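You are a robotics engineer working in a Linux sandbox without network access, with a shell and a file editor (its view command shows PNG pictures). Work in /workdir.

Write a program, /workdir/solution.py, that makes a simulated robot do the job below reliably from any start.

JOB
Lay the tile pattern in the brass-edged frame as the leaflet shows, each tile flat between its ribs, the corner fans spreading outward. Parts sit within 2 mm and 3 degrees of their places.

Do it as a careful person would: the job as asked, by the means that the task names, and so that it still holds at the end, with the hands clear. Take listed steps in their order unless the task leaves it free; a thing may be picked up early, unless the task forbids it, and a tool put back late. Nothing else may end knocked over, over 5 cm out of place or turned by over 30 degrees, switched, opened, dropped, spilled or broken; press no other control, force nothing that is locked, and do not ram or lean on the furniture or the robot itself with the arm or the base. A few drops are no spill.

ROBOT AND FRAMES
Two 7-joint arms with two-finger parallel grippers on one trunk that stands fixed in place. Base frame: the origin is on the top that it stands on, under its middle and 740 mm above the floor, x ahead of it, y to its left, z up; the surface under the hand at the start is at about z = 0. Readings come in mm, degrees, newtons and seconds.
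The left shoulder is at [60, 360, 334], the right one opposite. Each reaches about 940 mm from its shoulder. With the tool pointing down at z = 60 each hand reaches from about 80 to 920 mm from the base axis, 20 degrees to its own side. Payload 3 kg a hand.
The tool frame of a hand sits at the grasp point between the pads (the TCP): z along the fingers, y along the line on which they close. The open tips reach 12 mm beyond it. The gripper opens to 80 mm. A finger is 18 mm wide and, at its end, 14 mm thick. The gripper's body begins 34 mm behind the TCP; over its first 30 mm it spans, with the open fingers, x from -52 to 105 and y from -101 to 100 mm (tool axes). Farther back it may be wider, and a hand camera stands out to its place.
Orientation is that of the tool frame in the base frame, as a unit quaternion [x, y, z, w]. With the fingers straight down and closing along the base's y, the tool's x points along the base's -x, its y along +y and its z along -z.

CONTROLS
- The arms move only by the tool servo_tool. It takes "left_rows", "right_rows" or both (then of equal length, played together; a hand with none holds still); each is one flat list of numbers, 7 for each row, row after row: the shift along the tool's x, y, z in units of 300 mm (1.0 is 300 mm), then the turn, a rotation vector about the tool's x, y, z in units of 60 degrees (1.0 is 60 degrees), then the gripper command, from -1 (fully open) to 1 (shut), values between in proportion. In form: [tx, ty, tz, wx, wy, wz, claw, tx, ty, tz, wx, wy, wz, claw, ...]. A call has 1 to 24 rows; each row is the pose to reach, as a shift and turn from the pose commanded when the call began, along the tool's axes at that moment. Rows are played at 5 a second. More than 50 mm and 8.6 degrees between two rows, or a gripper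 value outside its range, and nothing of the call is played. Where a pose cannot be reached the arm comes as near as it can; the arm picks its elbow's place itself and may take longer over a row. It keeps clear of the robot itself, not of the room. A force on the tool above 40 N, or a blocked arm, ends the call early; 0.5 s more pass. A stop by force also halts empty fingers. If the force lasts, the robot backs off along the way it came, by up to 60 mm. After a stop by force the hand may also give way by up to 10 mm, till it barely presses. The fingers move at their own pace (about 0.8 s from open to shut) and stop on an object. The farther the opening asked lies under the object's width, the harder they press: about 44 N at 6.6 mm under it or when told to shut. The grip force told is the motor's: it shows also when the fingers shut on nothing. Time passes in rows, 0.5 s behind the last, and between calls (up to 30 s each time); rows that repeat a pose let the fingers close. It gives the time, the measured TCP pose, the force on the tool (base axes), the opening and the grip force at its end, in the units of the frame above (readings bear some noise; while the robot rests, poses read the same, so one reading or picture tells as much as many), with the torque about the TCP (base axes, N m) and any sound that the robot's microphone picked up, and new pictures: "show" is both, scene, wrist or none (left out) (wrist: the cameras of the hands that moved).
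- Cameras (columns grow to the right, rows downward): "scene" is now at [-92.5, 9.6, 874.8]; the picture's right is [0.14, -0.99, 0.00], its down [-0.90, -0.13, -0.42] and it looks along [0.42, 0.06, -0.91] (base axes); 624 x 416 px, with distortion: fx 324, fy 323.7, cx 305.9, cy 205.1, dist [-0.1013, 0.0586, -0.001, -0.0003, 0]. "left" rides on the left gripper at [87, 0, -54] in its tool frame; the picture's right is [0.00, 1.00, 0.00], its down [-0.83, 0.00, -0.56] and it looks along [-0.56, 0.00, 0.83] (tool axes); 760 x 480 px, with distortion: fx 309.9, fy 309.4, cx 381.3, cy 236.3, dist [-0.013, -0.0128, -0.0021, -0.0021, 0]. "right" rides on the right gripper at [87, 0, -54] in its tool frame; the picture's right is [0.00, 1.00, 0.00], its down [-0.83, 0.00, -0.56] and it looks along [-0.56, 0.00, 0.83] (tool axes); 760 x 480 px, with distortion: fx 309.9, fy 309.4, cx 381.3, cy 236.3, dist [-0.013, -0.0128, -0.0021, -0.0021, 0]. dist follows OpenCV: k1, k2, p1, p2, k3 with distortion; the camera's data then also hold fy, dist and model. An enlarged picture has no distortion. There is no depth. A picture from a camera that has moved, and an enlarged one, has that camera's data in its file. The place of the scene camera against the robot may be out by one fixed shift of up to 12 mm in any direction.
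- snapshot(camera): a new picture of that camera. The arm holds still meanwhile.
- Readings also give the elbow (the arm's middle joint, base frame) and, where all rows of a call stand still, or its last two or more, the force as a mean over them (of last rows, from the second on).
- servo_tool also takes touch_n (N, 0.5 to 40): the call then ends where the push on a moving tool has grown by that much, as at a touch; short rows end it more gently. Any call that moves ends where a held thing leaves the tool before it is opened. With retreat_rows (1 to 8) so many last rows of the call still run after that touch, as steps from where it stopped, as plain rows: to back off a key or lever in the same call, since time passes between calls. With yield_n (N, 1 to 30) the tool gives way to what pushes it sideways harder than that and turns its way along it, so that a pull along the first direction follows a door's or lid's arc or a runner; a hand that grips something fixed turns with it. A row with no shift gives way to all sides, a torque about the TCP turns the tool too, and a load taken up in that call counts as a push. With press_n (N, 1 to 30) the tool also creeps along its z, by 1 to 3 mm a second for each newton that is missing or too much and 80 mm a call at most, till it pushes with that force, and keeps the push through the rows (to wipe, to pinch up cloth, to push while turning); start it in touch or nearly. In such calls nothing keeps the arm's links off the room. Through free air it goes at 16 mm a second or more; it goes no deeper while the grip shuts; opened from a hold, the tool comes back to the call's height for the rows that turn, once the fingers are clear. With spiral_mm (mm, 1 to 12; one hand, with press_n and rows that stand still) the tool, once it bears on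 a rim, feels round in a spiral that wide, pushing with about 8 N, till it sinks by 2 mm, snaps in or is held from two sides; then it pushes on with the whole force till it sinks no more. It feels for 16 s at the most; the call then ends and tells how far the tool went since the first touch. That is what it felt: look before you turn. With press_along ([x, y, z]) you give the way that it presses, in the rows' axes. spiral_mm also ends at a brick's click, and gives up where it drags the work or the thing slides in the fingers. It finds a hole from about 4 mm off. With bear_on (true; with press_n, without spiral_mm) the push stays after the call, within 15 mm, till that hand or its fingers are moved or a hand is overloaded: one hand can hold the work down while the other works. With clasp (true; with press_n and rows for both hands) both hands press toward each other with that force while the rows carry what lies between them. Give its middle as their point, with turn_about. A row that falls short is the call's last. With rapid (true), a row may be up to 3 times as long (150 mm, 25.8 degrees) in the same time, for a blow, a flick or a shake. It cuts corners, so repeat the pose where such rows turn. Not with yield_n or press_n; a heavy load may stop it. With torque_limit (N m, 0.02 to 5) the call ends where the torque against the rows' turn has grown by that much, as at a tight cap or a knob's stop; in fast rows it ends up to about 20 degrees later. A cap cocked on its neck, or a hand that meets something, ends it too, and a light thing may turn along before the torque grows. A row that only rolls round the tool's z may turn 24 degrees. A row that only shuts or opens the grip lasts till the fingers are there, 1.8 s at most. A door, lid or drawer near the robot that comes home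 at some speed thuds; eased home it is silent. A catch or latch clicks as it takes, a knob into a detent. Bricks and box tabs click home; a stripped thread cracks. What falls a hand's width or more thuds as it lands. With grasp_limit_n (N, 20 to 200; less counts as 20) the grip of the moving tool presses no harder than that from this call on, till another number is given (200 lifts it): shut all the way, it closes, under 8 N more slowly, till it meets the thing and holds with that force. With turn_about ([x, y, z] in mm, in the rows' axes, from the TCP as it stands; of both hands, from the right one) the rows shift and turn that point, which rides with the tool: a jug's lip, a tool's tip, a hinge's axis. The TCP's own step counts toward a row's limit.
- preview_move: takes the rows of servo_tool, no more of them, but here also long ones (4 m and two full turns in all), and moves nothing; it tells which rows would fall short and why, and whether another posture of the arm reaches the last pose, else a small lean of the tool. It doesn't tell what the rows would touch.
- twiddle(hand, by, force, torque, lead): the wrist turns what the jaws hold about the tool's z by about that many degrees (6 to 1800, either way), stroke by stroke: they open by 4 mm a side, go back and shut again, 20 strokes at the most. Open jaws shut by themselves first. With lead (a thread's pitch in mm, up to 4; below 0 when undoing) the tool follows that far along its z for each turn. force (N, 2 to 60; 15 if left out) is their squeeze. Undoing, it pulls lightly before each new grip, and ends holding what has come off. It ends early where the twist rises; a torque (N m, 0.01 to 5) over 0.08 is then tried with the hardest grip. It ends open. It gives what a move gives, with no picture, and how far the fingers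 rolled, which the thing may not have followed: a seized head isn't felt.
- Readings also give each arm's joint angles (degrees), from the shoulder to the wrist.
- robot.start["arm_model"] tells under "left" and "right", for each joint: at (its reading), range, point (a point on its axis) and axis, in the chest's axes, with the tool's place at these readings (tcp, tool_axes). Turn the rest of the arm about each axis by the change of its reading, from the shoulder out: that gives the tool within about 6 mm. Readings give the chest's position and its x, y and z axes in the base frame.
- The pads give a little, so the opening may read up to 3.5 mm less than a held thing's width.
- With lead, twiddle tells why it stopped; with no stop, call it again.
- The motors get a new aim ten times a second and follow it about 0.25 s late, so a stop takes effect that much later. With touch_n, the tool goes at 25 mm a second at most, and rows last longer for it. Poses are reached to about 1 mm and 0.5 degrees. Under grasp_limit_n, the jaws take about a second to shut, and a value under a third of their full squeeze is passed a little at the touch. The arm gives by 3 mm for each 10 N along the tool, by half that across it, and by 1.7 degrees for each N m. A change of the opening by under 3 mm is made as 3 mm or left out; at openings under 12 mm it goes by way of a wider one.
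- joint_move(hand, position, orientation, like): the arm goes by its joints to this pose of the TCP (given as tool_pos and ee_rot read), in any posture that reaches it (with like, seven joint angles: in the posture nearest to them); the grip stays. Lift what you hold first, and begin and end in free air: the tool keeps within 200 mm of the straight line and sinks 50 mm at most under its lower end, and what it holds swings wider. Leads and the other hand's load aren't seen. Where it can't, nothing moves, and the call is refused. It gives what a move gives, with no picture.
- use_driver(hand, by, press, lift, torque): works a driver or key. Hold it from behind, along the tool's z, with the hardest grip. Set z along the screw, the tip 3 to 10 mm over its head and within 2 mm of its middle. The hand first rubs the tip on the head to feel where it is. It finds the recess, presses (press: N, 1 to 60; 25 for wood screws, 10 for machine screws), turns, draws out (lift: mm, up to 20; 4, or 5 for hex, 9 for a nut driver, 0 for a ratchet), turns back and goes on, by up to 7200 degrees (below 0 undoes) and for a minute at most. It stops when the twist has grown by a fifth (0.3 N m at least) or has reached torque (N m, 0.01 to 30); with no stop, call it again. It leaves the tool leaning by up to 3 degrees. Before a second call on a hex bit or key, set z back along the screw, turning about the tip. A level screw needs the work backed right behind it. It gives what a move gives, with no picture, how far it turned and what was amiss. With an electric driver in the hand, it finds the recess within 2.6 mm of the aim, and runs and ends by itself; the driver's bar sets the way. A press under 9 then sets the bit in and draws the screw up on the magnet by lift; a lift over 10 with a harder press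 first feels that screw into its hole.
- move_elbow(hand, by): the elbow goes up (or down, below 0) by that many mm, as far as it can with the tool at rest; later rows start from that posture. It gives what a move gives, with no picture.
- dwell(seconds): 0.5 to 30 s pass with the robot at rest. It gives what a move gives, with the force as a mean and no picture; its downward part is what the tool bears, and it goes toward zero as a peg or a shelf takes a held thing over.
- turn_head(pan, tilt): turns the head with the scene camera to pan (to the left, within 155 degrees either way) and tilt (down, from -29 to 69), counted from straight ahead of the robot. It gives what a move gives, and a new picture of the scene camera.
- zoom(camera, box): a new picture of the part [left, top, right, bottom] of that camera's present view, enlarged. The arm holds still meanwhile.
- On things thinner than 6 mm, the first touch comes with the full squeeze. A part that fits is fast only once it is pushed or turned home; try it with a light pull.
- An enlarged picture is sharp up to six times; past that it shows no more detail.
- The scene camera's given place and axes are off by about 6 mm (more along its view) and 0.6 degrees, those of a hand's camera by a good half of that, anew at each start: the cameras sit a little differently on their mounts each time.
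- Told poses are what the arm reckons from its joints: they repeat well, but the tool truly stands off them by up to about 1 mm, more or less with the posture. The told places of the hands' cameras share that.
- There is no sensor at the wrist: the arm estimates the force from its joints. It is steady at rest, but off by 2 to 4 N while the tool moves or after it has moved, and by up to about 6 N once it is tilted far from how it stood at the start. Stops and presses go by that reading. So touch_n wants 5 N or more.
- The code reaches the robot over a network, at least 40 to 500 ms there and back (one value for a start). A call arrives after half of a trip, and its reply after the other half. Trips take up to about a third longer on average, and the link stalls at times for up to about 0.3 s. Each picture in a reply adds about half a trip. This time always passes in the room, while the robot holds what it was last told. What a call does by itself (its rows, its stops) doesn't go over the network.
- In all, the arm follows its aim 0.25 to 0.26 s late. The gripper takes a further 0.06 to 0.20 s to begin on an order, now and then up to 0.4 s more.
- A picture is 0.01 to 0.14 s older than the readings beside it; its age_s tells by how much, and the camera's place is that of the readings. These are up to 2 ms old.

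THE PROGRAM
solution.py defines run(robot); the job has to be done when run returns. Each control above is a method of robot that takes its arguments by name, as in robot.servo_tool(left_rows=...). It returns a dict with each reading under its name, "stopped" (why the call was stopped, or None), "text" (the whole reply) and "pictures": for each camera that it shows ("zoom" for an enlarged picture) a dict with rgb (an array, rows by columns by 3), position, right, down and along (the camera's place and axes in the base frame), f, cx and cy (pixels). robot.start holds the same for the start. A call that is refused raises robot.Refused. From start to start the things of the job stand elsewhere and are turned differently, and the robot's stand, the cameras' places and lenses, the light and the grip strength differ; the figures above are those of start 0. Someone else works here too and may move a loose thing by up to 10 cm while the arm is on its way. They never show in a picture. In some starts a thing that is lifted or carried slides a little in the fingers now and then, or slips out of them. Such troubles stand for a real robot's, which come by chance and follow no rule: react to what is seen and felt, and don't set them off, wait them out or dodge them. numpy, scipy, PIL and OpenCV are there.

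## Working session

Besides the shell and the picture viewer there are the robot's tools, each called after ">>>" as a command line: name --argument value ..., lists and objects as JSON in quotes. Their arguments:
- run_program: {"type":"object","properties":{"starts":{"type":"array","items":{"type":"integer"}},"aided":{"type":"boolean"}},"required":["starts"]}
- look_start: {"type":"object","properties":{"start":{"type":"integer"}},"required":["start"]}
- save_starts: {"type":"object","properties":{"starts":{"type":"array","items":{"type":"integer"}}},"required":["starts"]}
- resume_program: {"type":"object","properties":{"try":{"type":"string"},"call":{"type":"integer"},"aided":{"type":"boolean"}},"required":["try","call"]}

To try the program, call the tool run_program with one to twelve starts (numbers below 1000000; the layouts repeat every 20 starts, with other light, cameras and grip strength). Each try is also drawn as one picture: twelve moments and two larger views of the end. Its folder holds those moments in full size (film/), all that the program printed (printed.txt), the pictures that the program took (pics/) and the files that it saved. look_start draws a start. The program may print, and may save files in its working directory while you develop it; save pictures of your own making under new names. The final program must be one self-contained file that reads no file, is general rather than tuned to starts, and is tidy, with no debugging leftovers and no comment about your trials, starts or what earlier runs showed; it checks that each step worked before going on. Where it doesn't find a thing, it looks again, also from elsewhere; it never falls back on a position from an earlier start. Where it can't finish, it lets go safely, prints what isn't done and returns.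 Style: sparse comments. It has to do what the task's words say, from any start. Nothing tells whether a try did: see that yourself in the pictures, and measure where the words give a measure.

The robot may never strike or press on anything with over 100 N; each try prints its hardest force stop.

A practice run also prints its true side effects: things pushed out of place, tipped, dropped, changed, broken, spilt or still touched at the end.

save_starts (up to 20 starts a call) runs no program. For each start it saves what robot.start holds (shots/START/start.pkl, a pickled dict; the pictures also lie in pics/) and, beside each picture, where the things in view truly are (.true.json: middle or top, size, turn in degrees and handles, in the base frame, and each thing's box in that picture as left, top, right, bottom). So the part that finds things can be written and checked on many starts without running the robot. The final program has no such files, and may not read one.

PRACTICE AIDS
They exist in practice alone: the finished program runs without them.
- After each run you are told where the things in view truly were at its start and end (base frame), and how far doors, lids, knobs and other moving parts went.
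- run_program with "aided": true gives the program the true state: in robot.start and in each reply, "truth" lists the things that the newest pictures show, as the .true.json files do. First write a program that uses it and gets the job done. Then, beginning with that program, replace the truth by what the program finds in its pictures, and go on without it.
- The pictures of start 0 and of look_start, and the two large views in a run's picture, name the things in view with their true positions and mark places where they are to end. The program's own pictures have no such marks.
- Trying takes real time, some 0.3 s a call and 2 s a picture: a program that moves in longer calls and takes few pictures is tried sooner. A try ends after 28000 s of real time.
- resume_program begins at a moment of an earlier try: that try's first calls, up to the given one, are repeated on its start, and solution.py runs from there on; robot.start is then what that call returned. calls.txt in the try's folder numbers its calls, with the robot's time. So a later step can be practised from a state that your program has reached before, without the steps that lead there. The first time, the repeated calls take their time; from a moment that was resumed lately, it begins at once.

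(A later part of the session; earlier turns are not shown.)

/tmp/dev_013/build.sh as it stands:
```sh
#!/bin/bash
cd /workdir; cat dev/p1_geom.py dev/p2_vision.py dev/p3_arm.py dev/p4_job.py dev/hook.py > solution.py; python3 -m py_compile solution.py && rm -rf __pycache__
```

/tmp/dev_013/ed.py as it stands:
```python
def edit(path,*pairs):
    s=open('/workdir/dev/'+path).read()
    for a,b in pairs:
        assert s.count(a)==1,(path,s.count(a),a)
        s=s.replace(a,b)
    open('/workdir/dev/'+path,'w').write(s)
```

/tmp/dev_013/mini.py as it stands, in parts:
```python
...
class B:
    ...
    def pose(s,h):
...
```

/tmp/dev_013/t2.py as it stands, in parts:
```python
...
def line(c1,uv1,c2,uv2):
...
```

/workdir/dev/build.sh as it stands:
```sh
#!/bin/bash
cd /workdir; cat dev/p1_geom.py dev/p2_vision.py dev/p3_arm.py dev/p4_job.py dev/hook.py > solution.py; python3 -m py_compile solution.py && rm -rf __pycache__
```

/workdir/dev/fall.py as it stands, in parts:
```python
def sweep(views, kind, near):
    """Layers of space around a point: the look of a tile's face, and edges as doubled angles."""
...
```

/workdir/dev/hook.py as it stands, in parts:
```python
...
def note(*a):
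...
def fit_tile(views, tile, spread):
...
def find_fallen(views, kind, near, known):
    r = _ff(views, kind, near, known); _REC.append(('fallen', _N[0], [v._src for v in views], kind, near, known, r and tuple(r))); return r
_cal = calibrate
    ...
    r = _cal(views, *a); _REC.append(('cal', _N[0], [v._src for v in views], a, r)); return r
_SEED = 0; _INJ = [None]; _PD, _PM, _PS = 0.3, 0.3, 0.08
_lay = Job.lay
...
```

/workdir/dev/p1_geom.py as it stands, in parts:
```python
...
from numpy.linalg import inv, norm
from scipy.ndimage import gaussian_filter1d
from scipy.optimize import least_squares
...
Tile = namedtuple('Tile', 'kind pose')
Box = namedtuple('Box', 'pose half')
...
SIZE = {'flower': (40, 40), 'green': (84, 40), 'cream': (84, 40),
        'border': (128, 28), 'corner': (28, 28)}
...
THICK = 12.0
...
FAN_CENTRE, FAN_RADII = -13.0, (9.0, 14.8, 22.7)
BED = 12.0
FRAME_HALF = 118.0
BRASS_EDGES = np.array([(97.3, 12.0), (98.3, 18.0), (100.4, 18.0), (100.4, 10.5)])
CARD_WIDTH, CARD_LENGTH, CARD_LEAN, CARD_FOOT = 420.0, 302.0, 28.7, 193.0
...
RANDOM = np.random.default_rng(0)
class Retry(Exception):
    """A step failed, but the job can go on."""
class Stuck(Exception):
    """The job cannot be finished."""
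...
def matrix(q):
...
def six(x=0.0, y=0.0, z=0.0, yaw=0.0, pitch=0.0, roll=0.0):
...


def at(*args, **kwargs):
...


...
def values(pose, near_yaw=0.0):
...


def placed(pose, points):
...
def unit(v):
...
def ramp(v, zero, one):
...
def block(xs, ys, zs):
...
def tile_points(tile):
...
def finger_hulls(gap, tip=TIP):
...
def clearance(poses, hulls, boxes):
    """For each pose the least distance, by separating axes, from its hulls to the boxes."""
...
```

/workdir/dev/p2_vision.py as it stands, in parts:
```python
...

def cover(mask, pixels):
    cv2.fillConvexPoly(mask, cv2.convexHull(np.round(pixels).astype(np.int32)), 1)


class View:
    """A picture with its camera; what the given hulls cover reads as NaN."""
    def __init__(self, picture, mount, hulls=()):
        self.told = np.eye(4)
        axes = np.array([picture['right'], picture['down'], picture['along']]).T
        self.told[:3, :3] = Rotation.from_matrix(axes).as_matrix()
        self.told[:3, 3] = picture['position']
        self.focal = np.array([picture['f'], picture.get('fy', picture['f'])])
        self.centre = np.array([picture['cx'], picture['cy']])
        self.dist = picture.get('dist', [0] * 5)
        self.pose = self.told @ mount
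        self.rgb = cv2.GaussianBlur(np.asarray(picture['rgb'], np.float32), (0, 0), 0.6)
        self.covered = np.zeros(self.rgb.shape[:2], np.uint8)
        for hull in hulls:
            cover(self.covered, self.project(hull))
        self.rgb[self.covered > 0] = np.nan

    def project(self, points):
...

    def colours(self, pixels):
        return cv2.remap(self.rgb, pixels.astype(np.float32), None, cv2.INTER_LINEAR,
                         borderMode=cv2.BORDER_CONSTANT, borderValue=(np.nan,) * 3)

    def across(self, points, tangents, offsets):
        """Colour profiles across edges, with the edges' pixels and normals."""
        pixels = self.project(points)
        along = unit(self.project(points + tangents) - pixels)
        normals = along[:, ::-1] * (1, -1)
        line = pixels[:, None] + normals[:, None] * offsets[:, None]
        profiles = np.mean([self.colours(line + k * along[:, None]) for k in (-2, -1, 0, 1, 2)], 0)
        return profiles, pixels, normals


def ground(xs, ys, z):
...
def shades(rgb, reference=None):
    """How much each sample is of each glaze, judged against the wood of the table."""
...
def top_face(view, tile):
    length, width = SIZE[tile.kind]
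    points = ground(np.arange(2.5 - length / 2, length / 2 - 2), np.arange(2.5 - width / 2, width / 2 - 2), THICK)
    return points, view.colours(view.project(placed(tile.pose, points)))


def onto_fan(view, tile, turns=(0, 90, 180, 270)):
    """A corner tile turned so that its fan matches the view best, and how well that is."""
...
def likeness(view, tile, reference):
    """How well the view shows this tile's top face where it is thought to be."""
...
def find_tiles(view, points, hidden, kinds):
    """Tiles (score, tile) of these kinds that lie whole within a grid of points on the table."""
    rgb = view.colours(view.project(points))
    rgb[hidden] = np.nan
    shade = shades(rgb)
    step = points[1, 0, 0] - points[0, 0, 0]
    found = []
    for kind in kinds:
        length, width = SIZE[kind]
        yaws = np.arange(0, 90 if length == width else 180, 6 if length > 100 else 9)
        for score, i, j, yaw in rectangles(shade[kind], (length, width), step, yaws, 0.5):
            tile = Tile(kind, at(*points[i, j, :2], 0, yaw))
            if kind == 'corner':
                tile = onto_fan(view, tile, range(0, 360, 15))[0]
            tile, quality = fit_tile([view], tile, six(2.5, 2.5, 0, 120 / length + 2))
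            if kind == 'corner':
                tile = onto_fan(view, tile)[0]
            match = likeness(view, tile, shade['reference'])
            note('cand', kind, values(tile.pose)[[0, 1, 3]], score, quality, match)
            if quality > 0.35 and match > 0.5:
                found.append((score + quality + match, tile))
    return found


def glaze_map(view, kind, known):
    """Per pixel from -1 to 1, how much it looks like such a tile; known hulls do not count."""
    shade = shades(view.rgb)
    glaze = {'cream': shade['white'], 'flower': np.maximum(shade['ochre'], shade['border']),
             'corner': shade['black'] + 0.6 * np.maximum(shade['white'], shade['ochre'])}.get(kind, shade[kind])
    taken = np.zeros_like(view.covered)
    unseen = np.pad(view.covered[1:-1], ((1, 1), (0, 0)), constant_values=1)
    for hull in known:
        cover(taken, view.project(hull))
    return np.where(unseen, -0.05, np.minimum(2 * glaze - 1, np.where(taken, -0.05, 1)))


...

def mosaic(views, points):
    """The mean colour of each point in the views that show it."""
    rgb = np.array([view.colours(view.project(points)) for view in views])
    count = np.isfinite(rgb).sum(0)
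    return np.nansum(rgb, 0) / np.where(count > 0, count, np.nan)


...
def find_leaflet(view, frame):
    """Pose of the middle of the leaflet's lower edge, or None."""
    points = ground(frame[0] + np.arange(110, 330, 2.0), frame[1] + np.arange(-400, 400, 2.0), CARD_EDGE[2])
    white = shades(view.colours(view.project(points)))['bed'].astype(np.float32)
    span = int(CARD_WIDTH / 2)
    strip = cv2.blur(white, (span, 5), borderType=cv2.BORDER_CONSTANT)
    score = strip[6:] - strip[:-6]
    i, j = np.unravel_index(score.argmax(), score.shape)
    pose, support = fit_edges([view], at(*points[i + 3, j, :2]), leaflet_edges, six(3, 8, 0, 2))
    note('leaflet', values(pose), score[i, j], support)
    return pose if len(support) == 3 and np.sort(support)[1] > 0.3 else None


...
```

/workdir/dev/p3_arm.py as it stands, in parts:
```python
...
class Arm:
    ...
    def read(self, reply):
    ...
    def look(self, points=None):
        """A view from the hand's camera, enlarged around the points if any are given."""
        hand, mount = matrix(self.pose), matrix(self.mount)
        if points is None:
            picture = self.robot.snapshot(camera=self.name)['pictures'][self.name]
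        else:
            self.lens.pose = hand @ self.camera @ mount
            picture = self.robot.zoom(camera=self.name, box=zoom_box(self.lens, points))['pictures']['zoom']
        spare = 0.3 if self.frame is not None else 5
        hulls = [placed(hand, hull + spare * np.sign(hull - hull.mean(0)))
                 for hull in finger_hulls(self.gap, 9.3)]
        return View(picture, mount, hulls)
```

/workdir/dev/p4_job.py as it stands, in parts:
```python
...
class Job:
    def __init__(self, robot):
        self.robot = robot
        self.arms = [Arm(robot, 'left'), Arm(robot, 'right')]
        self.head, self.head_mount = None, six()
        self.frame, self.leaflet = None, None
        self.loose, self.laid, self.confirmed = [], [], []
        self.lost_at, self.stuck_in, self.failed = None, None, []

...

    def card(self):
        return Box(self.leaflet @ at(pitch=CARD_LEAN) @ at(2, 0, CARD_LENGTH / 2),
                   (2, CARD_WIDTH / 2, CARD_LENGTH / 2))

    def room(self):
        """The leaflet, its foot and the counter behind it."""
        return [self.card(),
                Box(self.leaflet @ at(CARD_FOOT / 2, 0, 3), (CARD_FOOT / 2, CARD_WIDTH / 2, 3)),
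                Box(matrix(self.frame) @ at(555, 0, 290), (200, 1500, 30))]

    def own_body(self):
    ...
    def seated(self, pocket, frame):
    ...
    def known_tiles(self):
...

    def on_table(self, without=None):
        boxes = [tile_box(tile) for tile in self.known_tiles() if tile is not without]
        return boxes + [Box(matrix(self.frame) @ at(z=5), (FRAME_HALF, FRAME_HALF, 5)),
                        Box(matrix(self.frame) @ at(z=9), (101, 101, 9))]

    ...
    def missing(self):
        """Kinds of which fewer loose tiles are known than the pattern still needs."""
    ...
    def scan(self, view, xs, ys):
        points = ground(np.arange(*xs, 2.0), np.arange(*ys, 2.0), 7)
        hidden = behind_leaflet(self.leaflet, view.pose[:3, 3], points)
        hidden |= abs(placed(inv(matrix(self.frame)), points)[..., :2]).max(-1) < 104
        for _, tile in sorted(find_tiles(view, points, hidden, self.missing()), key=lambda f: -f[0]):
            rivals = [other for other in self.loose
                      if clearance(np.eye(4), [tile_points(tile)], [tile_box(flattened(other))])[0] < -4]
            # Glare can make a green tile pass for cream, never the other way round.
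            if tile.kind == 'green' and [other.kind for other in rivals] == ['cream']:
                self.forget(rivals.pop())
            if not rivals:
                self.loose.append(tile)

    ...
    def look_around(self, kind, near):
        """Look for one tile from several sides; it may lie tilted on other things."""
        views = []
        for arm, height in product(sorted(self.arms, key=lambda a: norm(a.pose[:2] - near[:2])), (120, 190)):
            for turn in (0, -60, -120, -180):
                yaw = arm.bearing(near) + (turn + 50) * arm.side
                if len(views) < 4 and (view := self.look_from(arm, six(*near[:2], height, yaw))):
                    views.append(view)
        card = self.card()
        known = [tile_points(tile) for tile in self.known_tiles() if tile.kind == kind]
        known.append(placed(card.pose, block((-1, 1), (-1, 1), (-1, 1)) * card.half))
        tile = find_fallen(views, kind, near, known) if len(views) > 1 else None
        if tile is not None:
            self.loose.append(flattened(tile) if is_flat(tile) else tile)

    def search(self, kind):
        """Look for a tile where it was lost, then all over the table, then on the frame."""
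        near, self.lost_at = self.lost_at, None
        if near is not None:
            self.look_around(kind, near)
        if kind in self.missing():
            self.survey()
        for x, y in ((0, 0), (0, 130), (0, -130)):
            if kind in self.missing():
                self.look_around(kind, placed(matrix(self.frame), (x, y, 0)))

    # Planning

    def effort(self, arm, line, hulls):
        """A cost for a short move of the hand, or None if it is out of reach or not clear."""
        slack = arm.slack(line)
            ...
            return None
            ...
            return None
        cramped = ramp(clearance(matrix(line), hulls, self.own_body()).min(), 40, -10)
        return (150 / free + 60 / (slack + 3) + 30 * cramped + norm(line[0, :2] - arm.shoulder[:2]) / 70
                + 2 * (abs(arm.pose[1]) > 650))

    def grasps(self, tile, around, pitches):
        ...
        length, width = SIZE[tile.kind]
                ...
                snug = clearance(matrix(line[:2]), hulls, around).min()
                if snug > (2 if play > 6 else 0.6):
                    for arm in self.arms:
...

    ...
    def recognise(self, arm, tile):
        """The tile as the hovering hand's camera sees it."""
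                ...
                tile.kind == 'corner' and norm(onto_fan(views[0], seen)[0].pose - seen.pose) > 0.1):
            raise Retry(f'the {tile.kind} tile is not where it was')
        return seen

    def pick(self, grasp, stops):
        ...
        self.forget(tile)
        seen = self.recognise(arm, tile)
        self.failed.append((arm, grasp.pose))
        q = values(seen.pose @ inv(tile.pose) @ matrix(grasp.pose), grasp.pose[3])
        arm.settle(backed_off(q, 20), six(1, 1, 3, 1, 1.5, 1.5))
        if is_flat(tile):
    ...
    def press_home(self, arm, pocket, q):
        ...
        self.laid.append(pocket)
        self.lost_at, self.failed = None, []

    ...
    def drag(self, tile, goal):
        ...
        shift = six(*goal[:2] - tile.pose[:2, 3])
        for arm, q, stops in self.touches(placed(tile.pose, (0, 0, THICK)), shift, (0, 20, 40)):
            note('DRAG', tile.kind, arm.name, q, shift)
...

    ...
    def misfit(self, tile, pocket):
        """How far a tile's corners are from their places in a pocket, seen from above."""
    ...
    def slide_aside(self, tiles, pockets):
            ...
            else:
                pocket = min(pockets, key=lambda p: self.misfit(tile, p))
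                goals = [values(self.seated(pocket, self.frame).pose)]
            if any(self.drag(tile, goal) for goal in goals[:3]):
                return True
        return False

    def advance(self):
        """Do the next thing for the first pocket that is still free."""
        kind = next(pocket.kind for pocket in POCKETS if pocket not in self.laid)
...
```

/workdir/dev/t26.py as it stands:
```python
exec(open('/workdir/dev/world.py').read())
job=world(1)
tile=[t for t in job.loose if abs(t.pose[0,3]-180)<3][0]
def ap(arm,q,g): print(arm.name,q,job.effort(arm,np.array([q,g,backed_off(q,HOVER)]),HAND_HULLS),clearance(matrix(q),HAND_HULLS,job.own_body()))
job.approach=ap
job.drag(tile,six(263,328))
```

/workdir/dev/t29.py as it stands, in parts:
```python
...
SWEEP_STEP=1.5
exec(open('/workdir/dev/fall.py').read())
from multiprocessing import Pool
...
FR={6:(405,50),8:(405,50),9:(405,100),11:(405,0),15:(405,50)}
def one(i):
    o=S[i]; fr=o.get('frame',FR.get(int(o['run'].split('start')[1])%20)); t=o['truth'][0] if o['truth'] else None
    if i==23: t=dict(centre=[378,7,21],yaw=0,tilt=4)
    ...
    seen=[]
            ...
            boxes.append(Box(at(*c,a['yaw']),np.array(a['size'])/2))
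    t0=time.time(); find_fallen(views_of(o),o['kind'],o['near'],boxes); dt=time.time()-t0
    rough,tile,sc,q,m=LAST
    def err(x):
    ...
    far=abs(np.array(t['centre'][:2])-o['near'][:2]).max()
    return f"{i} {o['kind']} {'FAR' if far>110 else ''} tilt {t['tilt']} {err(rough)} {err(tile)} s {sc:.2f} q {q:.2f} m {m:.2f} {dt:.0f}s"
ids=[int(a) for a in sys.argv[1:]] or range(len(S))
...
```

```bash
cd /workdir; python3 - <<'E'
import sys; sys.path.insert(0,'dev')
from ed import edit
s=open('dev/p2_vision.py').read()
a=s.index("def glaze_map("); b=s.index("def mosaic(")
new='''def sweep(views, kind, layers):
    """For layers of points in space: the look of a tile's face, and edges as doubled angles."""
    total, count = 0, 0
    for view in views:
        shade = shades(view.rgb)
        face = {'cream': (shade['white'] + shade['cream']) / 2,
                'corner': np.max([shade['black'], shade['white'], shade['ochre']], 0)}.get(kind, shade[kind])
        image = np.dstack([face, np.log(cv2.GaussianBlur(view.rgb, (0, 0), 0.9) + 12)]).astype(np.float32)
        volume = np.array([sample(image, view.project(layer)) for layer in layers])
        dx, dy = np.gradient(volume[..., 1:], axis=(1, 2))
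        edges = np.stack([(dx * dx - dy * dy).sum(-1), (2 * dx * dy).sum(-1)], -1)
        size = np.sqrt(norm(edges, axis=-1, keepdims=True)) + 1e-6
        volume = np.concatenate([volume[..., :1], edges / size / (size + 0.07)], -1)
        seen = np.isfinite(volume).all(-1, keepdims=True)
        total, count = total + np.where(seen, volume, 0), count + seen
    return total / np.maximum(count, 2)


def heights(boxes, points):
    """How high the boxes stand over points on the table."""
    return np.max([(abs(placed(inv(box.pose), points)[..., :2]) < box.half[:2]).all(-1)
                   * (box.pose[2, 3] + box.half[2]) for box in boxes], 0)


def find_fallen(views, kind, near, boxes):
    """The tile that rests near a point at any height and tilt, on the table or the boxes, or None."""
    step, reach = 1.5, 110
    xs, ys = near[:2, None] + step * np.arange(-reach, reach + 1)
    layers = [ground(xs, ys, z) for z in np.arange(0, 57, step)]
    volume, floor = sweep(views, kind, layers), heights(boxes, layers[0])
    half, along = np.r_[SIZE[kind], 0] / 2, np.linspace(-0.85, 0.85, 8)
    rim = np.vstack([block(along, (-1,), (0,)), block(along, (1,), (0,)), block((-1, 1), along, (0,))]) * half
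    inside = block(along, (-0.7, 0, 0.7), (0,)) * half

    def cells(poses, points, z):
        world = (points + (0, 0, z)) @ poses[:, :3, :3].swapaxes(1, 2) + poses[:, None, :3, 3]
        index = np.rint((world - layers[0][0, 0]) / step).astype(int)[..., [2, 0, 1]]
        return tuple(np.moveaxis(index.clip(0, np.array(volume.shape[:3]) - 1), -1, 0))

    def scores(poses, volume):
        turn = 2 * np.arctan2(poses[:, 1, :1], poses[:, 0, :1])
        edges = volume[cells(poses, rim, THICK)]
        edges = (edges[..., 1] * np.cos(turn) + edges[..., 2] * np.sin(turn)).reshape(-1, 4, 8).mean(2)
        outline = np.sqrt((edges * (-1, -1, 1, 1)).clip(0, None) + 0.02).mean(1)
        face = volume[cells(poses, inside, THICK)][..., 0].mean(1)
        z, x, y = cells(poses, inside, 0)
        gaps = z * step - floor[x, y]
        sunk, afloat = (-gaps - 1.5).clip(0, None).mean(1), (gaps.min(1) - 6).clip(0, None)
        return outline * (0.3 + face) - 0.15 * sunk - 0.03 * afloat - 0.003 * poses[:, 2, 3]

    starts = six(*near[:2]) + RANDOM.uniform(-1, 1, (120000, 6)) * six(125, 125, 0, 90)
    below = floor[cells(matrix(starts), inside, 0)[1:]]
    starts[:, 2] = (below.max(1) + below.mean(1)) / 2 + RANDOM.uniform(0, 3, len(starts))
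    poses = matrix(starts)
    for blur, keep in ((2.5, 150), (1.2, 60), (0.5, 30)):
        soft = gaussian_filter(volume, (blur, blur, blur, 0)) * (1, 1 + blur, 1 + blur)
        poses = poses[np.argsort(-scores(poses, soft))[:keep]]
        for shrink in blur * 0.8 ** np.arange(6):
            jitter = RANDOM.normal(size=(keep, 40, 6)) * six(1.5, 1.2, 1.2, 60 / half[0], 60 / half[0], 3)
            tries = np.concatenate([poses[:, None], poses[:, None] @ matrix(jitter * shrink)], 1)
            found = scores(tries.reshape(-1, 4, 4), soft).reshape(keep, -1)
            poses = tries[np.arange(keep), found.argmax(1)]
    tile = Tile(kind, poses[found.max(1).argmax()])
    if kind == 'corner':
        tile = max((onto_fan(view, tile) for view in views), key=lambda option: option[1])[0]
    tile, quality = fit_tile(views, tile, six(1, 1, 1, 1, 1.5, 2))
    match = sorted(likeness(view, tile, shades(view.rgb)['reference']) for view in views)[-2]
    note('fallen', kind, values(tile.pose), found.max(), quality, match)
    return tile if found.max() > 0.82 and quality > 0.33 and match > 0.6 else None


'''
s=s[:a]+new+s[b:]
open('dev/p2_vision.py','w').write(s)
edit('p2_vision.py',
("""    def colours(self, pixels):
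        return cv2.remap(self.rgb, pixels.astype(np.float32), None, cv2.INTER_LINEAR,
                         borderMode=cv2.BORDER_CONSTANT, borderValue=(np.nan,) * 3)
""","""    def colours(self, points):
        return sample(self.rgb, self.project(points))
"""),
("np.mean([self.colours(line + k * along[:, None]) for k","np.mean([sample(self.rgb, line + k * along[:, None]) for k"),
("""def cover(mask, pixels):
    cv2.fillConvexPoly(mask, cv2.convexHull(np.round(pixels).astype(np.int32)), 1)
""","""def sample(image, pixels):
    return cv2.remap(image, pixels.astype(np.float32), None, cv2.INTER_LINEAR, borderValue=(np.nan,) * 4)
"""),
("""        self.covered = np.zeros(self.rgb.shape[:2], np.uint8)
        for hull in hulls:
            cover(self.covered, self.project(hull))
        self.rgb[self.covered > 0] = np.nan
""","""        covered = np.zeros(self.rgb.shape[:2], np.uint8)
        for hull in hulls:
            cv2.fillConvexPoly(covered, cv2.convexHull(np.round(self.project(hull)).astype(np.int32)), 1)
        self.rgb[covered > 0] = np.nan
"""),
("view.colours(view.project(placed(tile.pose, points)))","view.colours(placed(tile.pose, points))"),
("    rgb = view.colours(view.project(points))\n","    rgb = view.colours(points)\n"),
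("np.array([view.colours(view.project(points)) for view in views])","np.array([view.colours(points) for view in views])"),
("shades(view.colours(view.project(points)))['bed']","shades(view.colours(points))['bed']"),
)
edit('p1_geom.py',("import gaussian_filter1d","import gaussian_filter, gaussian_filter1d"),("BED = 12.0\n","BED, BRASS = 12.0, 18.0\n"))
edit('p3_arm.py',("""                 for hull in finger_hulls(self.gap, 9.3)]
        return View(picture, mount, hulls)""","""                 for hull in finger_hulls(self.gap, 9.3)]
        return View(picture, mount, hulls + [placed(hand, block((-38, 0), (-65, 65), (34,)))])"""))
edit('p4_job.py',
("self.lost_at, self.stuck_in, self.failed = None, None, []","self.lost_at, self.stuck_in = None, None\n        self.failed, self.phantoms = [], []"),
("""    def on_table(self, without=None):""","""    def on_table(self, without=None, frame_top=BRASS):"""),
("Box(matrix(self.frame) @ at(z=9), (101, 101, 9))]","Box(matrix(self.frame), (101, 101, frame_top))]"),
("Box(matrix(self.frame) @ at(z=5), (FRAME_HALF, FRAME_HALF, 5))","Box(matrix(self.frame), (FRAME_HALF, FRAME_HALF, 10))"),
("""            rivals = [other for other in self.loose
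""","""            if any(norm(tile.pose[:3, 3] - place) < 15 for place in self.phantoms):
                continue
            rivals = [other for other in self.loose
"""),
("""        card = self.card()
        known = [tile_points(tile) for tile in self.known_tiles() if tile.kind == kind]
        known.append(placed(card.pose, block((-1, 1), (-1, 1), (-1, 1)) * card.half))
        tile = find_fallen(views, kind, near, known) if len(views) > 1 else None
""","""        tile = find_fallen(views, kind, near, self.on_table(None, BED)) if len(views) > 1 else None
"""),
("""    def card(self):
        return Box(self.leaflet @ at(pitch=CARD_LEAN) @ at(2, 0, CARD_LENGTH / 2),
                   (2, CARD_WIDTH / 2, CARD_LENGTH / 2))

""",""),
("""        return [self.card(),
""","""        return [Box(self.leaflet @ at(pitch=CARD_LEAN) @ at(2, 0, CARD_LENGTH / 2),
                    (2, CARD_WIDTH / 2, CARD_LENGTH / 2)),
"""),
("""        cramped = ramp(clearance(matrix(line), hulls, self.own_body()).min(), 40, -10)
        return (150 / free + 60 / (slack + 3) + 30 * cramped + norm(line[0, :2] - arm.shoulder[:2]) / 70
                + 2 * (abs(arm.pose[1]) > 650))""",
"""        cramped = max(0, 40 - clearance(matrix(line), hulls, self.own_body()).min())
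        if cramped > 75:
            return None
        return (150 / free + 60 / (slack + 3) + 0.6 * cramped + norm(line[0, :2] - arm.shoulder[:2]) / 70
                + 2 * (abs(arm.pose[1]) > 650))"""),
("""                if snug > (2 if play > 6 else 0.6):""","""                if snug > (2 if play > 6 else 0.6) and placed(matrix(q), np.vstack(hulls))[:, 2].min() > 0.5:"""),
("""            raise Retry(f'the {tile.kind} tile is not where it was')""","""            self.phantoms.append(tile.pose[:3, 3])
            raise Retry(f'the {tile.kind} tile is not where it was')"""),
("""        seen = self.recognise(arm, tile)
        self.failed.append((arm, grasp.pose))
""","""        self.failed.append((arm, grasp.pose))
        seen = self.recognise(arm, tile)
"""),
("self.lost_at, self.failed = None, []","self.lost_at, self.failed, self.phantoms = None, [], []"),
("shift, (0, 20, 40)):","shift, (0, 20, 40, 50)):"),
("""            else:
                pocket = min(pockets, key=lambda p: self.misfit(tile, p))
                goals = [values(self.seated(pocket, self.frame).pose)]
""","""            else:
                pocket = min(pockets, key=lambda p: self.misfit(tile, p))
                downhill = six(*unit(tile.pose[:2, 2] + RANDOM.normal(0, 0.04, 2)))
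                if self.misfit(tile, pocket) < 16:
                    goals = [values(self.seated(pocket, self.frame).pose)]
                else:
                    goals = [now + downhill * (35 if tile_points(tile)[:, 2].min() < 4 else -20)]
"""),
)
s=open('dev/hook.py').read()
s=s.replace("kind, near, known, r and tuple(r))","kind, near, [tuple(b) for b in known], r and tuple(r))")
s=s.replace("_SEED = 0","_SEED = 1").replace("0.3, 0.3, 0.08","0.3, 0.15, 0.03")
open('dev/hook.py','w').write(s)
s=open('dev/t29.py').read()
s=s.replace("exec(open('/workdir/dev/fall.py').read())","LAST=[0]\ndef note(*a): LAST[0]=a")
s=s.replace("t0=time.time(); find_fallen(","t0=time.time(); res=find_fallen(").replace("rough,tile,sc,q,m=LAST","_,_,v,sc,q,m=LAST[0]; tile=Tile(o['kind'],matrix(v))").replace("{err(rough)} ","{'' if res else 'NONE'} ")
s=s.replace("def one(i):","def one(i):\n    global RANDOM; RANDOM=np.random.default_rng(i+int(time.time()))")
open('dev/t29.py','w').write(s)
E
dev/build.sh; export OMP_NUM_THREADS=1 OPENBLAS_NUM_THREADS=1; python3 dev/t26.py | head -5; python3 dev/t29.py | cut -c1-75 | paste - -
```

```text
left [180.  363.   26.8   0.   50.    0. ] 32.40574889896435 [4.52]
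left [180.  363.   26.8  30.   50.    0. ] 35.605691434947886 [-5.05]
left [180.  363.   26.8 -30.   50.    0. ] 36.103810770419756 [-5.05]
right [180.  363.   24.3 180.    0.    0. ] 51.86660162264405 [-20.9]
right [180.  363.   26.8 -30.   50.    0. ] 45.44427218857398 [-5.05]
0 flower tilt 0 [-0 -1 -1 0 1] s 1.10 q 0.52 m 1.00 5s	1 green tilt 0 [ 0 -1 -1 0 1] s 1.24 q 0.50 m 1.00 5s
2 cream tilt 19 [-0 -0 -1 0 -0] s 1.27 q 0.56 m 0.98 6s	3 cream tilt 24 [-0 -0 -1 0 -0] s 1.36 q 0.62 m 1.00 5s
4 cream tilt 0 [-1 -0 -1 0 0] s 1.33 q 0.60 m 0.90 5s	5 cream tilt 0 [-1 -0 -0 0 0] s 1.33 q 0.60 m 0.91 4s
6 border tilt 180 NONE [ -1 -0 -1 0 -179] s 0.32 q 0.48 m 0.00 4s	7 border FAR tilt 180 NONE [ 4 17 -1 -0 -128] s 0.83 q 0.30 m 0.00 5s
8 border FAR tilt 180 NONE [ -9 460 13 90 -162] s 0.49 q 0.09 m 0.57 5s	9 border tilt 2 [-0 -0 -1 0 1] s 1.21 q 0.55 m 1.00 6s
10 border tilt 2 [ 0 -1 -1 -0 2] s 1.08 q 0.58 m 0.91 4s	11 border FAR tilt 2 NONE [ 32 371 2 89 18] s 0.52 q 0.09 m 0.45 5s
12 border tilt 0 [-2 -0 -1 -0 2] s 1.20 q 0.53 m 1.00 4s	13 border tilt 0 [ 1 -0 -1 0 1] s 1.09 q 0.67 m 0.95 4s
14 border FAR tilt 0 NONE [-19 376 -0 83 14] s 0.41 q 0.07 m 0.46 4s	15 border tilt 2 [ 0 0 -1 0 1] s 1.05 q 0.56 m 1.00 4s
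16 border tilt 2 [-1 1 -1 0 2] s 1.19 q 0.59 m 0.98 5s	17 border tilt 180 NONE [ 6 74 25 4 -170] s 0.77 q 0.40 m 0.83 5s
18 green tilt 9 [ 1 -0 -1 -0 -1] s 1.21 q 0.54 m 1.00 4s	19 green tilt 17 [ 1 1 -1 0 1] s 1.22 q 0.50 m 1.00 5s
20 green tilt 17 [ 1 1 -1 0 1] s 1.19 q 0.51 m 1.00 5s	21 cream tilt 0 [ 1 0 -0 -0 1] s 1.24 q 0.60 m 0.89 4s
22 cream tilt 4 [ 0 -0 -1 -0 -1] s 1.28 q 0.67 m 0.97 4s	23 cream tilt 4 [ 0 -0 -1 -0 -1] s 1.41 q 0.68 m 1.00 5s
24 cream tilt 0 [ 1 -0 -1 -0 0] s 1.35 q 0.61 m 1.00 5s	25 cream tilt 4 [ 0 0 -1 0 -0] s 1.45 q 0.67 m 1.00 5s
26 cream tilt 3 [-0 -0 -1 0 1] s 1.47 q 0.65 m 1.00 5s	27 border tilt 0 [ 0 0 -1 -1 1] s 1.24 q 0.54 m 1.00 5s
28 border tilt 0 [ 1 0 -1 -0 2] s 1.22 q 0.50 m 1.00 4s	29 corner tilt 180 NONE [ -80 122 27 -142 -159] s 0.86 q 0.09 m 0.00 4s
30 corner FAR tilt 180 NONE [ -87 131 26 -53 -178] s 0.79 q 0.04 m 0.31 5s	31 corner FAR tilt 180 NONE [ -44 223 22 -53 -176] s 0.83 q 0.04 m 0.24 5s
32 corner tilt 180 NONE [ -88 122 26 -136 -160] s 0.68 q 0.04 m 0.23 6s	33 green tilt 20 [ 0 1 -2 0 0] s 1.20 q 0.51 m 1.00 5s
34 border tilt 0 [ 0 1 -1 0 3] s 1.41 q 0.62 m 1.00 5s	35 border tilt 0 [-0 0 -1 -0 3] s 1.04 q 0.51 m 1.00 4s
36 border tilt 0 [ 0 -0 -1 -0 1] s 1.24 q 0.59 m 0.99 4s	37 border tilt 2 [ 1 0 -1 0 1] s 1.14 q 0.52 m 1.00 5s
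38 border tilt 2 [ 1 0 -1 -0 -1] s 1.30 q 0.52 m 1.00 4s	39 border tilt 2 [ 1 0 -1 0 0] s 1.26 q 0.57 m 0.94 4s
40 border tilt 0 [ 0 0 -1 0 1] s 1.21 q 0.60 m 1.00 4s	41 border tilt 0 [ 0 -0 -1 -0 0] s 1.29 q 0.45 m 1.00 5s
42 corner tilt 0 [ 1 1 -1 -1 2] s 0.89 q 0.60 m 0.95 4s	43 corner tilt 0 [ 1 0 -1 0 4] s 0.97 q 0.51 m 0.95 4s
44 corner FAR tilt 0 NONE [ 58 121 -3 -99 4] s 0.80 q 0.03 m 0.29 4s	45 corner tilt 0 [ 1 1 -1 -1 1] s 1.02 q 0.60 m 0.95 5s
46 corner FAR tilt 0 NONE [187 215 -49 72 59] s 0.83 q 0.04 m 0.35 5s	47 flower tilt 0 [-0 -0 -1 1 2] s 1.12 q 0.52 m 1.00 5s
48 flower FAR tilt 0 [ 2 2 -3 0 15] s 1.16 q 0.39 m 0.97 4s	49 green tilt 0 [-1 -0 -1 0 0] s 1.25 q 0.52 m 1.00 5s
50 green tilt 8 [-1 -1 -1 -0 1] s 1.23 q 0.49 m 1.00 4s	51 green tilt 0 [-0 -0 -1 0 2] s 1.29 q 0.50 m 1.00 4s
52 cream tilt 0 [-1 -0 -1 0 0] s 1.12 q 0.56 m 0.95 4s	53 cream FAR tilt 0 NONE [ 89 352 0 77 36] s 0.36 q 0.49 m 0.15 4s
54 green tilt 0 [-0 0 -2 -0 1] s 1.37 q 0.50 m 1.00 4s	55 green tilt 4 [-0 -0 -1 1 -0] s 1.25 q 0.45 m 1.00 5s
56 cream tilt 0 [-0 -0 -1 -0 1] s 1.42 q 0.60 m 0.99 5s	57 cream tilt 9 [ 0 0 -1 0 -1] s 1.44 q 0.69 m 1.00 5s
58 cream tilt 22 [-0 -0 -1 0 -2] s 1.29 q 0.70 m 1.00 5s	59 cream tilt 3 [-1 0 -1 -0 0] s 1.47 q 0.67 m 1.00 5s
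60 cream tilt 3 [-1 0 -1 -0 0] s 1.48 q 0.69 m 1.00 5s	61 border tilt 0 [-0 -0 -1 -0 4] s 1.30 q 0.49 m 1.00 5s
62 border tilt 0 [ 0 0 -1 0 1] s 1.28 q 0.53 m 1.00 5s	63 border tilt 0 [ 0 -0 -2 0 0] s 1.20 q 0.50 m 1.00 6s
64 border FAR tilt 0 NONE [ -5 233 12 8 20] s 0.82 q 0.26 m 0.90 6s	65 border FAR tilt 0 NONE [ 3 244 10 8 1] s 0.71 q 0.30 m 0.80 5s
66 border tilt 0 [ 0 -1 -1 1 1] s 1.16 q 0.49 m 1.00 4s	67 border tilt 8 [-1 -0 -1 0 -0] s 1.09 q 0.49 m 1.00 5s
68 border FAR tilt 0 NONE [ -6 241 24 -17 19] s 0.83 q 0.25 m 0.90 6s	69 border FAR tilt 0 NONE [ 2 251 22 -17 2] s 0.70 q 0.30 m 0.81 5s
70 border tilt 0 NONE [ 5 1 -3 -0 6] s 0.94 q 0.30 m 1.00 4s	71 border FAR tilt 0 NONE [ 12 242 24 -23 6] s 0.65 q 0.24 m 0.67 5s
```

```bash
cd /workdir; python3 - <<'E'
import sys; sys.path.insert(0,'dev')
from ed import edit
edit('p2_vision.py',
("""        return outline * (0.3 + face) - 0.15 * sunk - 0.03 * afloat - 0.003 * poses[:, 2, 3]
""","""        astray = (poses[:, 2, 2] < 0.75) | (abs(poses[:, :2, 3] - near[:2]).max(1) > 130) | (poses[:, 2, 3] < -3)
        return outline * (0.3 + face) - 0.15 * sunk - 0.03 * afloat - 0.003 * poses[:, 2, 3] - astray
"""))
edit('p4_job.py',
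("""        if kind in self.missing():
            self.search(kind)
        tiles = [tile for tile in self.loose if tile.kind == kind]
        if not tiles:
            raise Retry(f'no {kind} tile is in sight')
""","""        if kind in self.missing():
            self.search(kind)
        for _ in range(2):
            if all(tile.kind != kind for tile in self.loose):
                self.phantoms = []
                self.search(kind)
        tiles = [tile for tile in self.loose if tile.kind == kind]
        if not tiles:
            raise Stuck(f'no {kind} tile is in sight with its glazed face up')
"""))
E
dev/build.sh; rm -rf runs/00[1-9]* runs/01[0-2]*; df -h /workdir | tail -1
```

```text
/dev/vda        252G  3.3G   78G   5% /
```

>>> run_program --starts '[1,10,12,13,16,18]' --aided true

```text
start 1: the program ran to its end; ended at 957 s after 836 calls; force stops 0; side effects: none; picture: runs/017_start1/film.png
truly, at the start (base frame, mm): flower tile middle [413.0, 344.0, 6.0], turned -122.0 degrees; oblong tile middle [180.0, 363.0, 6.0], turned -59.0 degrees; border tile middle [318.0, 486.0, 6.0], turned 12.0 degrees; corner tile middle [342.0, -53.0, 6.0], turned -156.0 degrees; oblong tile middle [131.0, 31.0, 6.0], turned 118.0 degrees; border tile middle [389.0, 579.0, 6.0], turned 28.0 degrees; corner tile middle [451.0, -118.0, 6.0], turned -4.0 degrees; oblong tile middle [238.0, -45.0, 6.0], turned -115.0 degrees; border tile middle [235.0, -182.0, 6.0], turned -6.0 degrees; corner tile middle [485.0, 460.0, 6.0], turned -120.0 degrees; oblong tile middle [307.0, 400.0, 6.0], turned 161.0 degrees; border tile middle [322.0, -261.0, 6.0], turned -9.0 degrees; corner tile middle [315.0, -107.0, 6.0], turned 72.0 degrees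; leaflet middle [554.0, 150.0, 133.0], turned -90.0 degrees
truly, at the end (base frame, mm): flower tile middle [304.0, 150.0, 18.0], turned -90.0 degrees; oblong tile middle [180.0, 363.0, 6.0], turned -59.0 degrees; border tile middle [318.0, 486.0, 6.0], turned 12.0 degrees; corner tile middle [342.0, -53.0, 6.0], turned -156.0 degrees; oblong tile middle [131.0, 31.0, 6.0], turned 118.0 degrees; border tile middle [389.0, 579.0, 6.0], turned 28.0 degrees; corner tile middle [451.0, -118.0, 6.0], turned -4.0 degrees; oblong tile middle [349.0, 128.0, 18.0], turned -90.0 degrees; border tile middle [235.0, -182.0, 6.0], turned -6.0 degrees; corner tile middle [485.0, 460.0, 6.0], turned -120.0 degrees; oblong tile middle [307.0, 400.0, 6.0], turned 161.0 degrees; border tile middle [322.0, -261.0, 6.0], turned -9.0 degrees; corner tile middle [315.0, -107.0, 6.0], turned 72.0 degrees
Trying again: injected drop
Trying again: no way to take a green tile
Trying again: no way to take a green tile
Trying again: no way to take a green tile
Trying again: no way to take a green tile
Trying again: no way to take a green tile
Trying again: no way to take a green tile
Trying again: no way to take a green tile
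Trying again: no way to take a green tile
Trying again: no way to take a green tile
Trying again: no way to take a green tile
Trying again: no way to take a green tile
Trying again: no way to take a green tile
Trying again: no way to take a green tile
Trying again: no way to take a green tile
Not finished, since the work makes no headway. Still to lay: green, cream, cream, border, border, border, border, corner, corner, corner, corner.

start 10: the program ran to its end; ended at 1235 s after 872 calls; force stops 2, the hardest at 40 N; side effects: none; picture: runs/017_start10/film.png
truly, at the start (base frame, mm): flower tile middle [352.0, 180.0, 6.0], turned -92.0 degrees; oblong tile middle [191.0, 146.0, 6.0], turned 135.0 degrees; border tile middle [362.0, 283.0, 6.0], turned -11.0 degrees; corner tile middle [441.0, -225.0, 6.0], turned -68.0 degrees; oblong tile middle [241.0, -288.0, 6.0], turned -63.0 degrees; border tile middle [378.0, 362.0, 6.0], turned -22.0 degrees; corner tile middle [460.0, -352.0, 6.0], turned 46.0 degrees; oblong tile middle [342.0, -249.0, 6.0], turned -96.0 degrees; border tile middle [247.0, -390.0, 6.0], turned -14.0 degrees; corner tile middle [574.0, 192.0, 6.0], turned -33.0 degrees; oblong tile middle [287.0, 182.0, 6.0], turned -104.0 degrees; border tile middle [280.0, -484.0, 6.0], turned 154.0 degrees; corner tile middle [412.0, -450.0, 6.0], turned -136.0 degrees; leaflet middle [599.0, -65.0, 133.0], turned -91.0 degrees
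truly, at the end (base frame, mm): flower tile middle [355.0, -49.0, 18.0], turned -90.0 degrees; oblong tile middle [312.0, -28.0, 18.0], turned 90.0 degrees; border tile middle [437.0, -49.0, 18.0], turned -90.0 degrees; corner tile middle [437.0, -132.0, 18.0], turned -90.0 degrees; oblong tile middle [378.0, -6.0, 18.0], turned 0.0 degrees; border tile middle [355.0, 33.0, 18.0], turned 0.0 degrees; corner tile middle [273.0, 32.0, 18.0], turned 89.0 degrees; oblong tile middle [400.0, -72.0, 18.0], turned -90.0 degrees; border tile middle [355.0, -131.0, 18.0], turned 0.0 degrees; corner tile middle [437.0, 32.0, 18.0], turned 1.0 degrees; oblong tile middle [333.0, -94.0, 18.0], turned -180.0 degrees; border tile middle [272.0, -49.0, 18.0], turned 90.0 degrees; corner tile middle [273.0, -132.0, 18.0], turned 179.0 degrees
Trying again: injected drop
Trying again: injected drop
Trying again: injected drop
Trying again: injected drop

start 12: the program ran to its end; ended at 1246 s after 809 calls; force stops 0; side effects: none; picture: runs/017_start12/film.png
truly, at the start (base frame, mm): flower tile middle [503.0, 367.0, 6.0], turned -72.0 degrees; oblong tile middle [309.0, 399.0, 6.0], turned -20.0 degrees; border tile middle [350.0, 471.0, 6.0], turned 9.0 degrees; corner tile middle [487.0, -71.0, 6.0], turned 34.0 degrees; oblong tile middle [252.0, -26.0, 6.0], turned -126.0 degrees; border tile middle [385.0, 532.0, 6.0], turned -1.0 degrees; corner tile middle [487.0, -159.0, 6.0], turned 85.0 degrees; oblong tile middle [402.0, -59.0, 6.0], turned -118.0 degrees; border tile middle [360.0, -177.0, 6.0], turned 11.0 degrees; corner tile middle [640.0, 430.0, 6.0], turned -114.0 degrees; oblong tile middle [415.0, 338.0, 6.0], turned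 -89.0 degrees; border tile middle [330.0, -250.0, 6.0], turned 17.0 degrees; corner tile middle [539.0, -230.0, 6.0], turned 68.0 degrees; leaflet middle [642.0, 136.0, 133.0], turned -90.0 degrees
truly, at the end (base frame, mm): flower tile middle [405.0, 149.0, 18.0], turned -91.0 degrees; oblong tile middle [449.0, 128.0, 18.0], turned -90.0 degrees; border tile middle [323.0, 150.0, 18.0], turned 89.0 degrees; corner tile middle [487.0, 233.0, 18.0], turned 1.0 degrees; oblong tile middle [383.0, 106.0, 18.0], turned 180.0 degrees; border tile middle [406.0, 233.0, 18.0], turned 0.0 degrees; corner tile middle [323.0, 232.0, 18.0], turned 90.0 degrees; oblong tile middle [361.0, 172.0, 18.0], turned -90.0 degrees; border tile middle [405.0, 68.0, 18.0], turned 0.0 degrees; corner tile middle [487.0, 68.0, 18.0], turned -90.0 degrees; oblong tile middle [428.0, 194.0, 18.0], turned 0.0 degrees; border tile middle [488.0, 150.0, 18.0], turned 90.0 degrees; corner tile middle [323.0, 68.0, 18.0], turned -180.0 degrees
Trying again: the green tile does not lie flat
Trying again: injected drop
Trying again: injected drop
Trying again: injected drop
Trying again: injected drop
Trying again: injected drop
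Trying again: injected drop
Trying again: the left arm stopped: stopped in row 5 (left hand): the held thing left the tool; the commanded pose is now the measured one
Trying again: injected drop

start 13: the program ran to its end; ended at 1106 s after 762 calls; force stops 1, the hardest at 40 N; side effects: none; picture: runs/017_start13/film.png
truly, at the start (base frame, mm): flower tile middle [500.0, 313.0, 6.0], turned -74.0 degrees; oblong tile middle [298.0, 315.0, 6.0], turned -63.0 degrees; border tile middle [423.0, 436.0, 6.0], turned -171.0 degrees; corner tile middle [467.0, -68.0, 6.0], turned -93.0 degrees; oblong tile middle [233.0, -116.0, 6.0], turned -51.0 degrees; border tile middle [406.0, 518.0, 6.0], turned -6.0 degrees; corner tile middle [585.0, -189.0, 6.0], turned 21.0 degrees; oblong tile middle [407.0, -102.0, 6.0], turned -89.0 degrees; border tile middle [336.0, -211.0, 6.0], turned -3.0 degrees; corner tile middle [532.0, 406.0, 6.0], turned 152.0 degrees; oblong tile middle [428.0, 307.0, 6.0], turned -106.0 degrees; border tile middle [372.0, -320.0, 6.0], turned 13.0 degrees; corner tile middle [644.0, -238.0, 6.0], turned 108.0 degrees; leaflet middle [654.0, 100.0, 133.0], turned -90.0 degrees
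truly, at the end (base frame, mm): flower tile middle [405.0, 100.0, 18.0], turned -91.0 degrees; oblong tile middle [449.0, 78.0, 18.0], turned -89.0 degrees; border tile middle [404.0, 18.0, 18.0], turned -179.0 degrees; corner tile middle [487.0, 182.0, 18.0], turned 0.0 degrees; oblong tile middle [383.0, 56.0, 18.0], turned 0.0 degrees; border tile middle [405.0, 182.0, 18.0], turned 0.0 degrees; corner tile middle [486.0, 18.0, 18.0], turned -90.0 degrees; oblong tile middle [362.0, 123.0, 18.0], turned -90.0 degrees; border tile middle [487.0, 100.0, 18.0], turned 90.0 degrees; corner tile middle [322.0, 18.0, 18.0], turned 179.0 degrees; oblong tile middle [426.0, 143.0, 18.0], turned -180.0 degrees; border tile middle [323.0, 100.0, 18.0], turned 90.0 degrees; corner tile middle [323.0, 181.0, 18.0], turned 90.0 degrees
Trying again: injected drop
Trying again: injected drop
Trying again: injected drop
Trying again: injected drop
Trying again: injected drop
Trying again: injected drop
Trying again: the border tile does not lie flat
Trying again: injected drop
Trying again: injected drop

start 16: the program ran to its end; ended at 964 s after 636 calls; force stops 1, the hardest at 40 N; side effects: none; picture: runs/017_start16/film.png
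truly, at the start (base frame, mm): flower tile middle [442.0, 205.0, 6.0], turned 102.0 degrees; oblong tile middle [209.0, 138.0, 6.0], turned -82.0 degrees; border tile middle [324.0, 334.0, 6.0], turned 9.0 degrees; corner tile middle [514.0, -217.0, 6.0], turned 124.0 degrees; oblong tile middle [330.0, -226.0, 6.0], turned -54.0 degrees; border tile middle [478.0, 365.0, 6.0], turned -16.0 degrees; corner tile middle [500.0, -290.0, 6.0], turned -19.0 degrees; oblong tile middle [440.0, -201.0, 6.0], turned 73.0 degrees; border tile middle [406.0, -344.0, 6.0], turned 4.0 degrees; corner tile middle [542.0, 284.0, 6.0], turned -73.0 degrees; oblong tile middle [356.0, 217.0, 6.0], turned -17.0 degrees; border tile middle [522.0, -433.0, 6.0], turned 6.0 degrees; corner tile middle [637.0, -270.0, 6.0], turned 118.0 degrees; leaflet middle [654.0, 0.0, 133.0], turned -90.0 degrees
truly, at the end (base frame, mm): flower tile middle [405.0, 0.0, 18.0], turned 89.0 degrees; oblong tile middle [362.0, 23.0, 18.0], turned -90.0 degrees; border tile middle [323.0, 0.0, 18.0], turned 90.0 degrees; corner tile middle [323.0, 82.0, 18.0], turned 90.0 degrees; oblong tile middle [427.0, 44.0, 18.0], turned 0.0 degrees; border tile middle [487.0, 0.0, 18.0], turned -90.0 degrees; corner tile middle [487.0, -81.0, 18.0], turned -90.0 degrees; oblong tile middle [449.0, -22.0, 18.0], turned 89.0 degrees; border tile middle [406.0, -81.0, 18.0], turned 0.0 degrees; corner tile middle [488.0, 82.0, 18.0], turned 0.0 degrees; oblong tile middle [383.0, -44.0, 18.0], turned 0.0 degrees; border tile middle [405.0, 83.0, 18.0], turned 0.0 degrees; corner tile middle [323.0, -82.0, 18.0], turned -180.0 degrees
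Trying again: injected drop
Trying again: injected drop
Trying again: injected drop
Trying again: injected drop
Trying again: injected drop

start 18: the program ran to its end; ended at 1188 s after 791 calls; force stops 2, the hardest at 40 N; side effects: none; picture: runs/017_start18/film.png
truly, at the start (base frame, mm): flower tile middle [512.0, 240.0, 6.0], turned -89.0 degrees; oblong tile middle [232.0, 266.0, 6.0], turned -83.0 degrees; border tile middle [326.0, 357.0, 6.0], turned 0.0 degrees; corner tile middle [487.0, -128.0, 6.0], turned -179.0 degrees; oblong tile middle [253.0, -141.0, 6.0], turned -108.0 degrees; border tile middle [306.0, 477.0, 6.0], turned -32.0 degrees; corner tile middle [578.0, -222.0, 6.0], turned 32.0 degrees; oblong tile middle [368.0, -156.0, 6.0], turned -83.0 degrees; border tile middle [396.0, -259.0, 6.0], turned -4.0 degrees; corner tile middle [546.0, 362.0, 6.0], turned 161.0 degrees; oblong tile middle [413.0, 275.0, 6.0], turned -90.0 degrees; border tile middle [513.0, -352.0, 6.0], turned 9.0 degrees; corner tile middle [406.0, -329.0, 6.0], turned 127.0 degrees; leaflet middle [654.0, 50.0, 133.0], turned -90.0 degrees
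truly, at the end (base frame, mm): flower tile middle [405.0, 50.0, 18.0], turned -90.0 degrees; oblong tile middle [449.0, 28.0, 18.0], turned 90.0 degrees; border tile middle [323.0, 50.0, 18.0], turned 90.0 degrees; corner tile middle [488.0, -31.0, 18.0], turned -90.0 degrees; oblong tile middle [383.0, 7.0, 18.0], turned -180.0 degrees; border tile middle [487.0, 50.0, 18.0], turned -90.0 degrees; corner tile middle [487.0, 132.0, 18.0], turned 0.0 degrees; oblong tile middle [361.0, 73.0, 18.0], turned -90.0 degrees; border tile middle [405.0, -32.0, 18.0], turned 0.0 degrees; corner tile middle [323.0, 132.0, 18.0], turned 90.0 degrees; oblong tile middle [427.0, 94.0, 18.0], turned 0.0 degrees; border tile middle [406.0, 131.0, 18.0], turned 0.0 degrees; corner tile middle [323.0, -32.0, 18.0], turned -180.0 degrees
Trying again: injected drop
Trying again: injected drop
Trying again: injected drop
Trying again: injected drop
Trying again: injected drop
Trying again: injected drop
Trying again: injected drop
Trying again: injected drop
Trying again: injected drop
```

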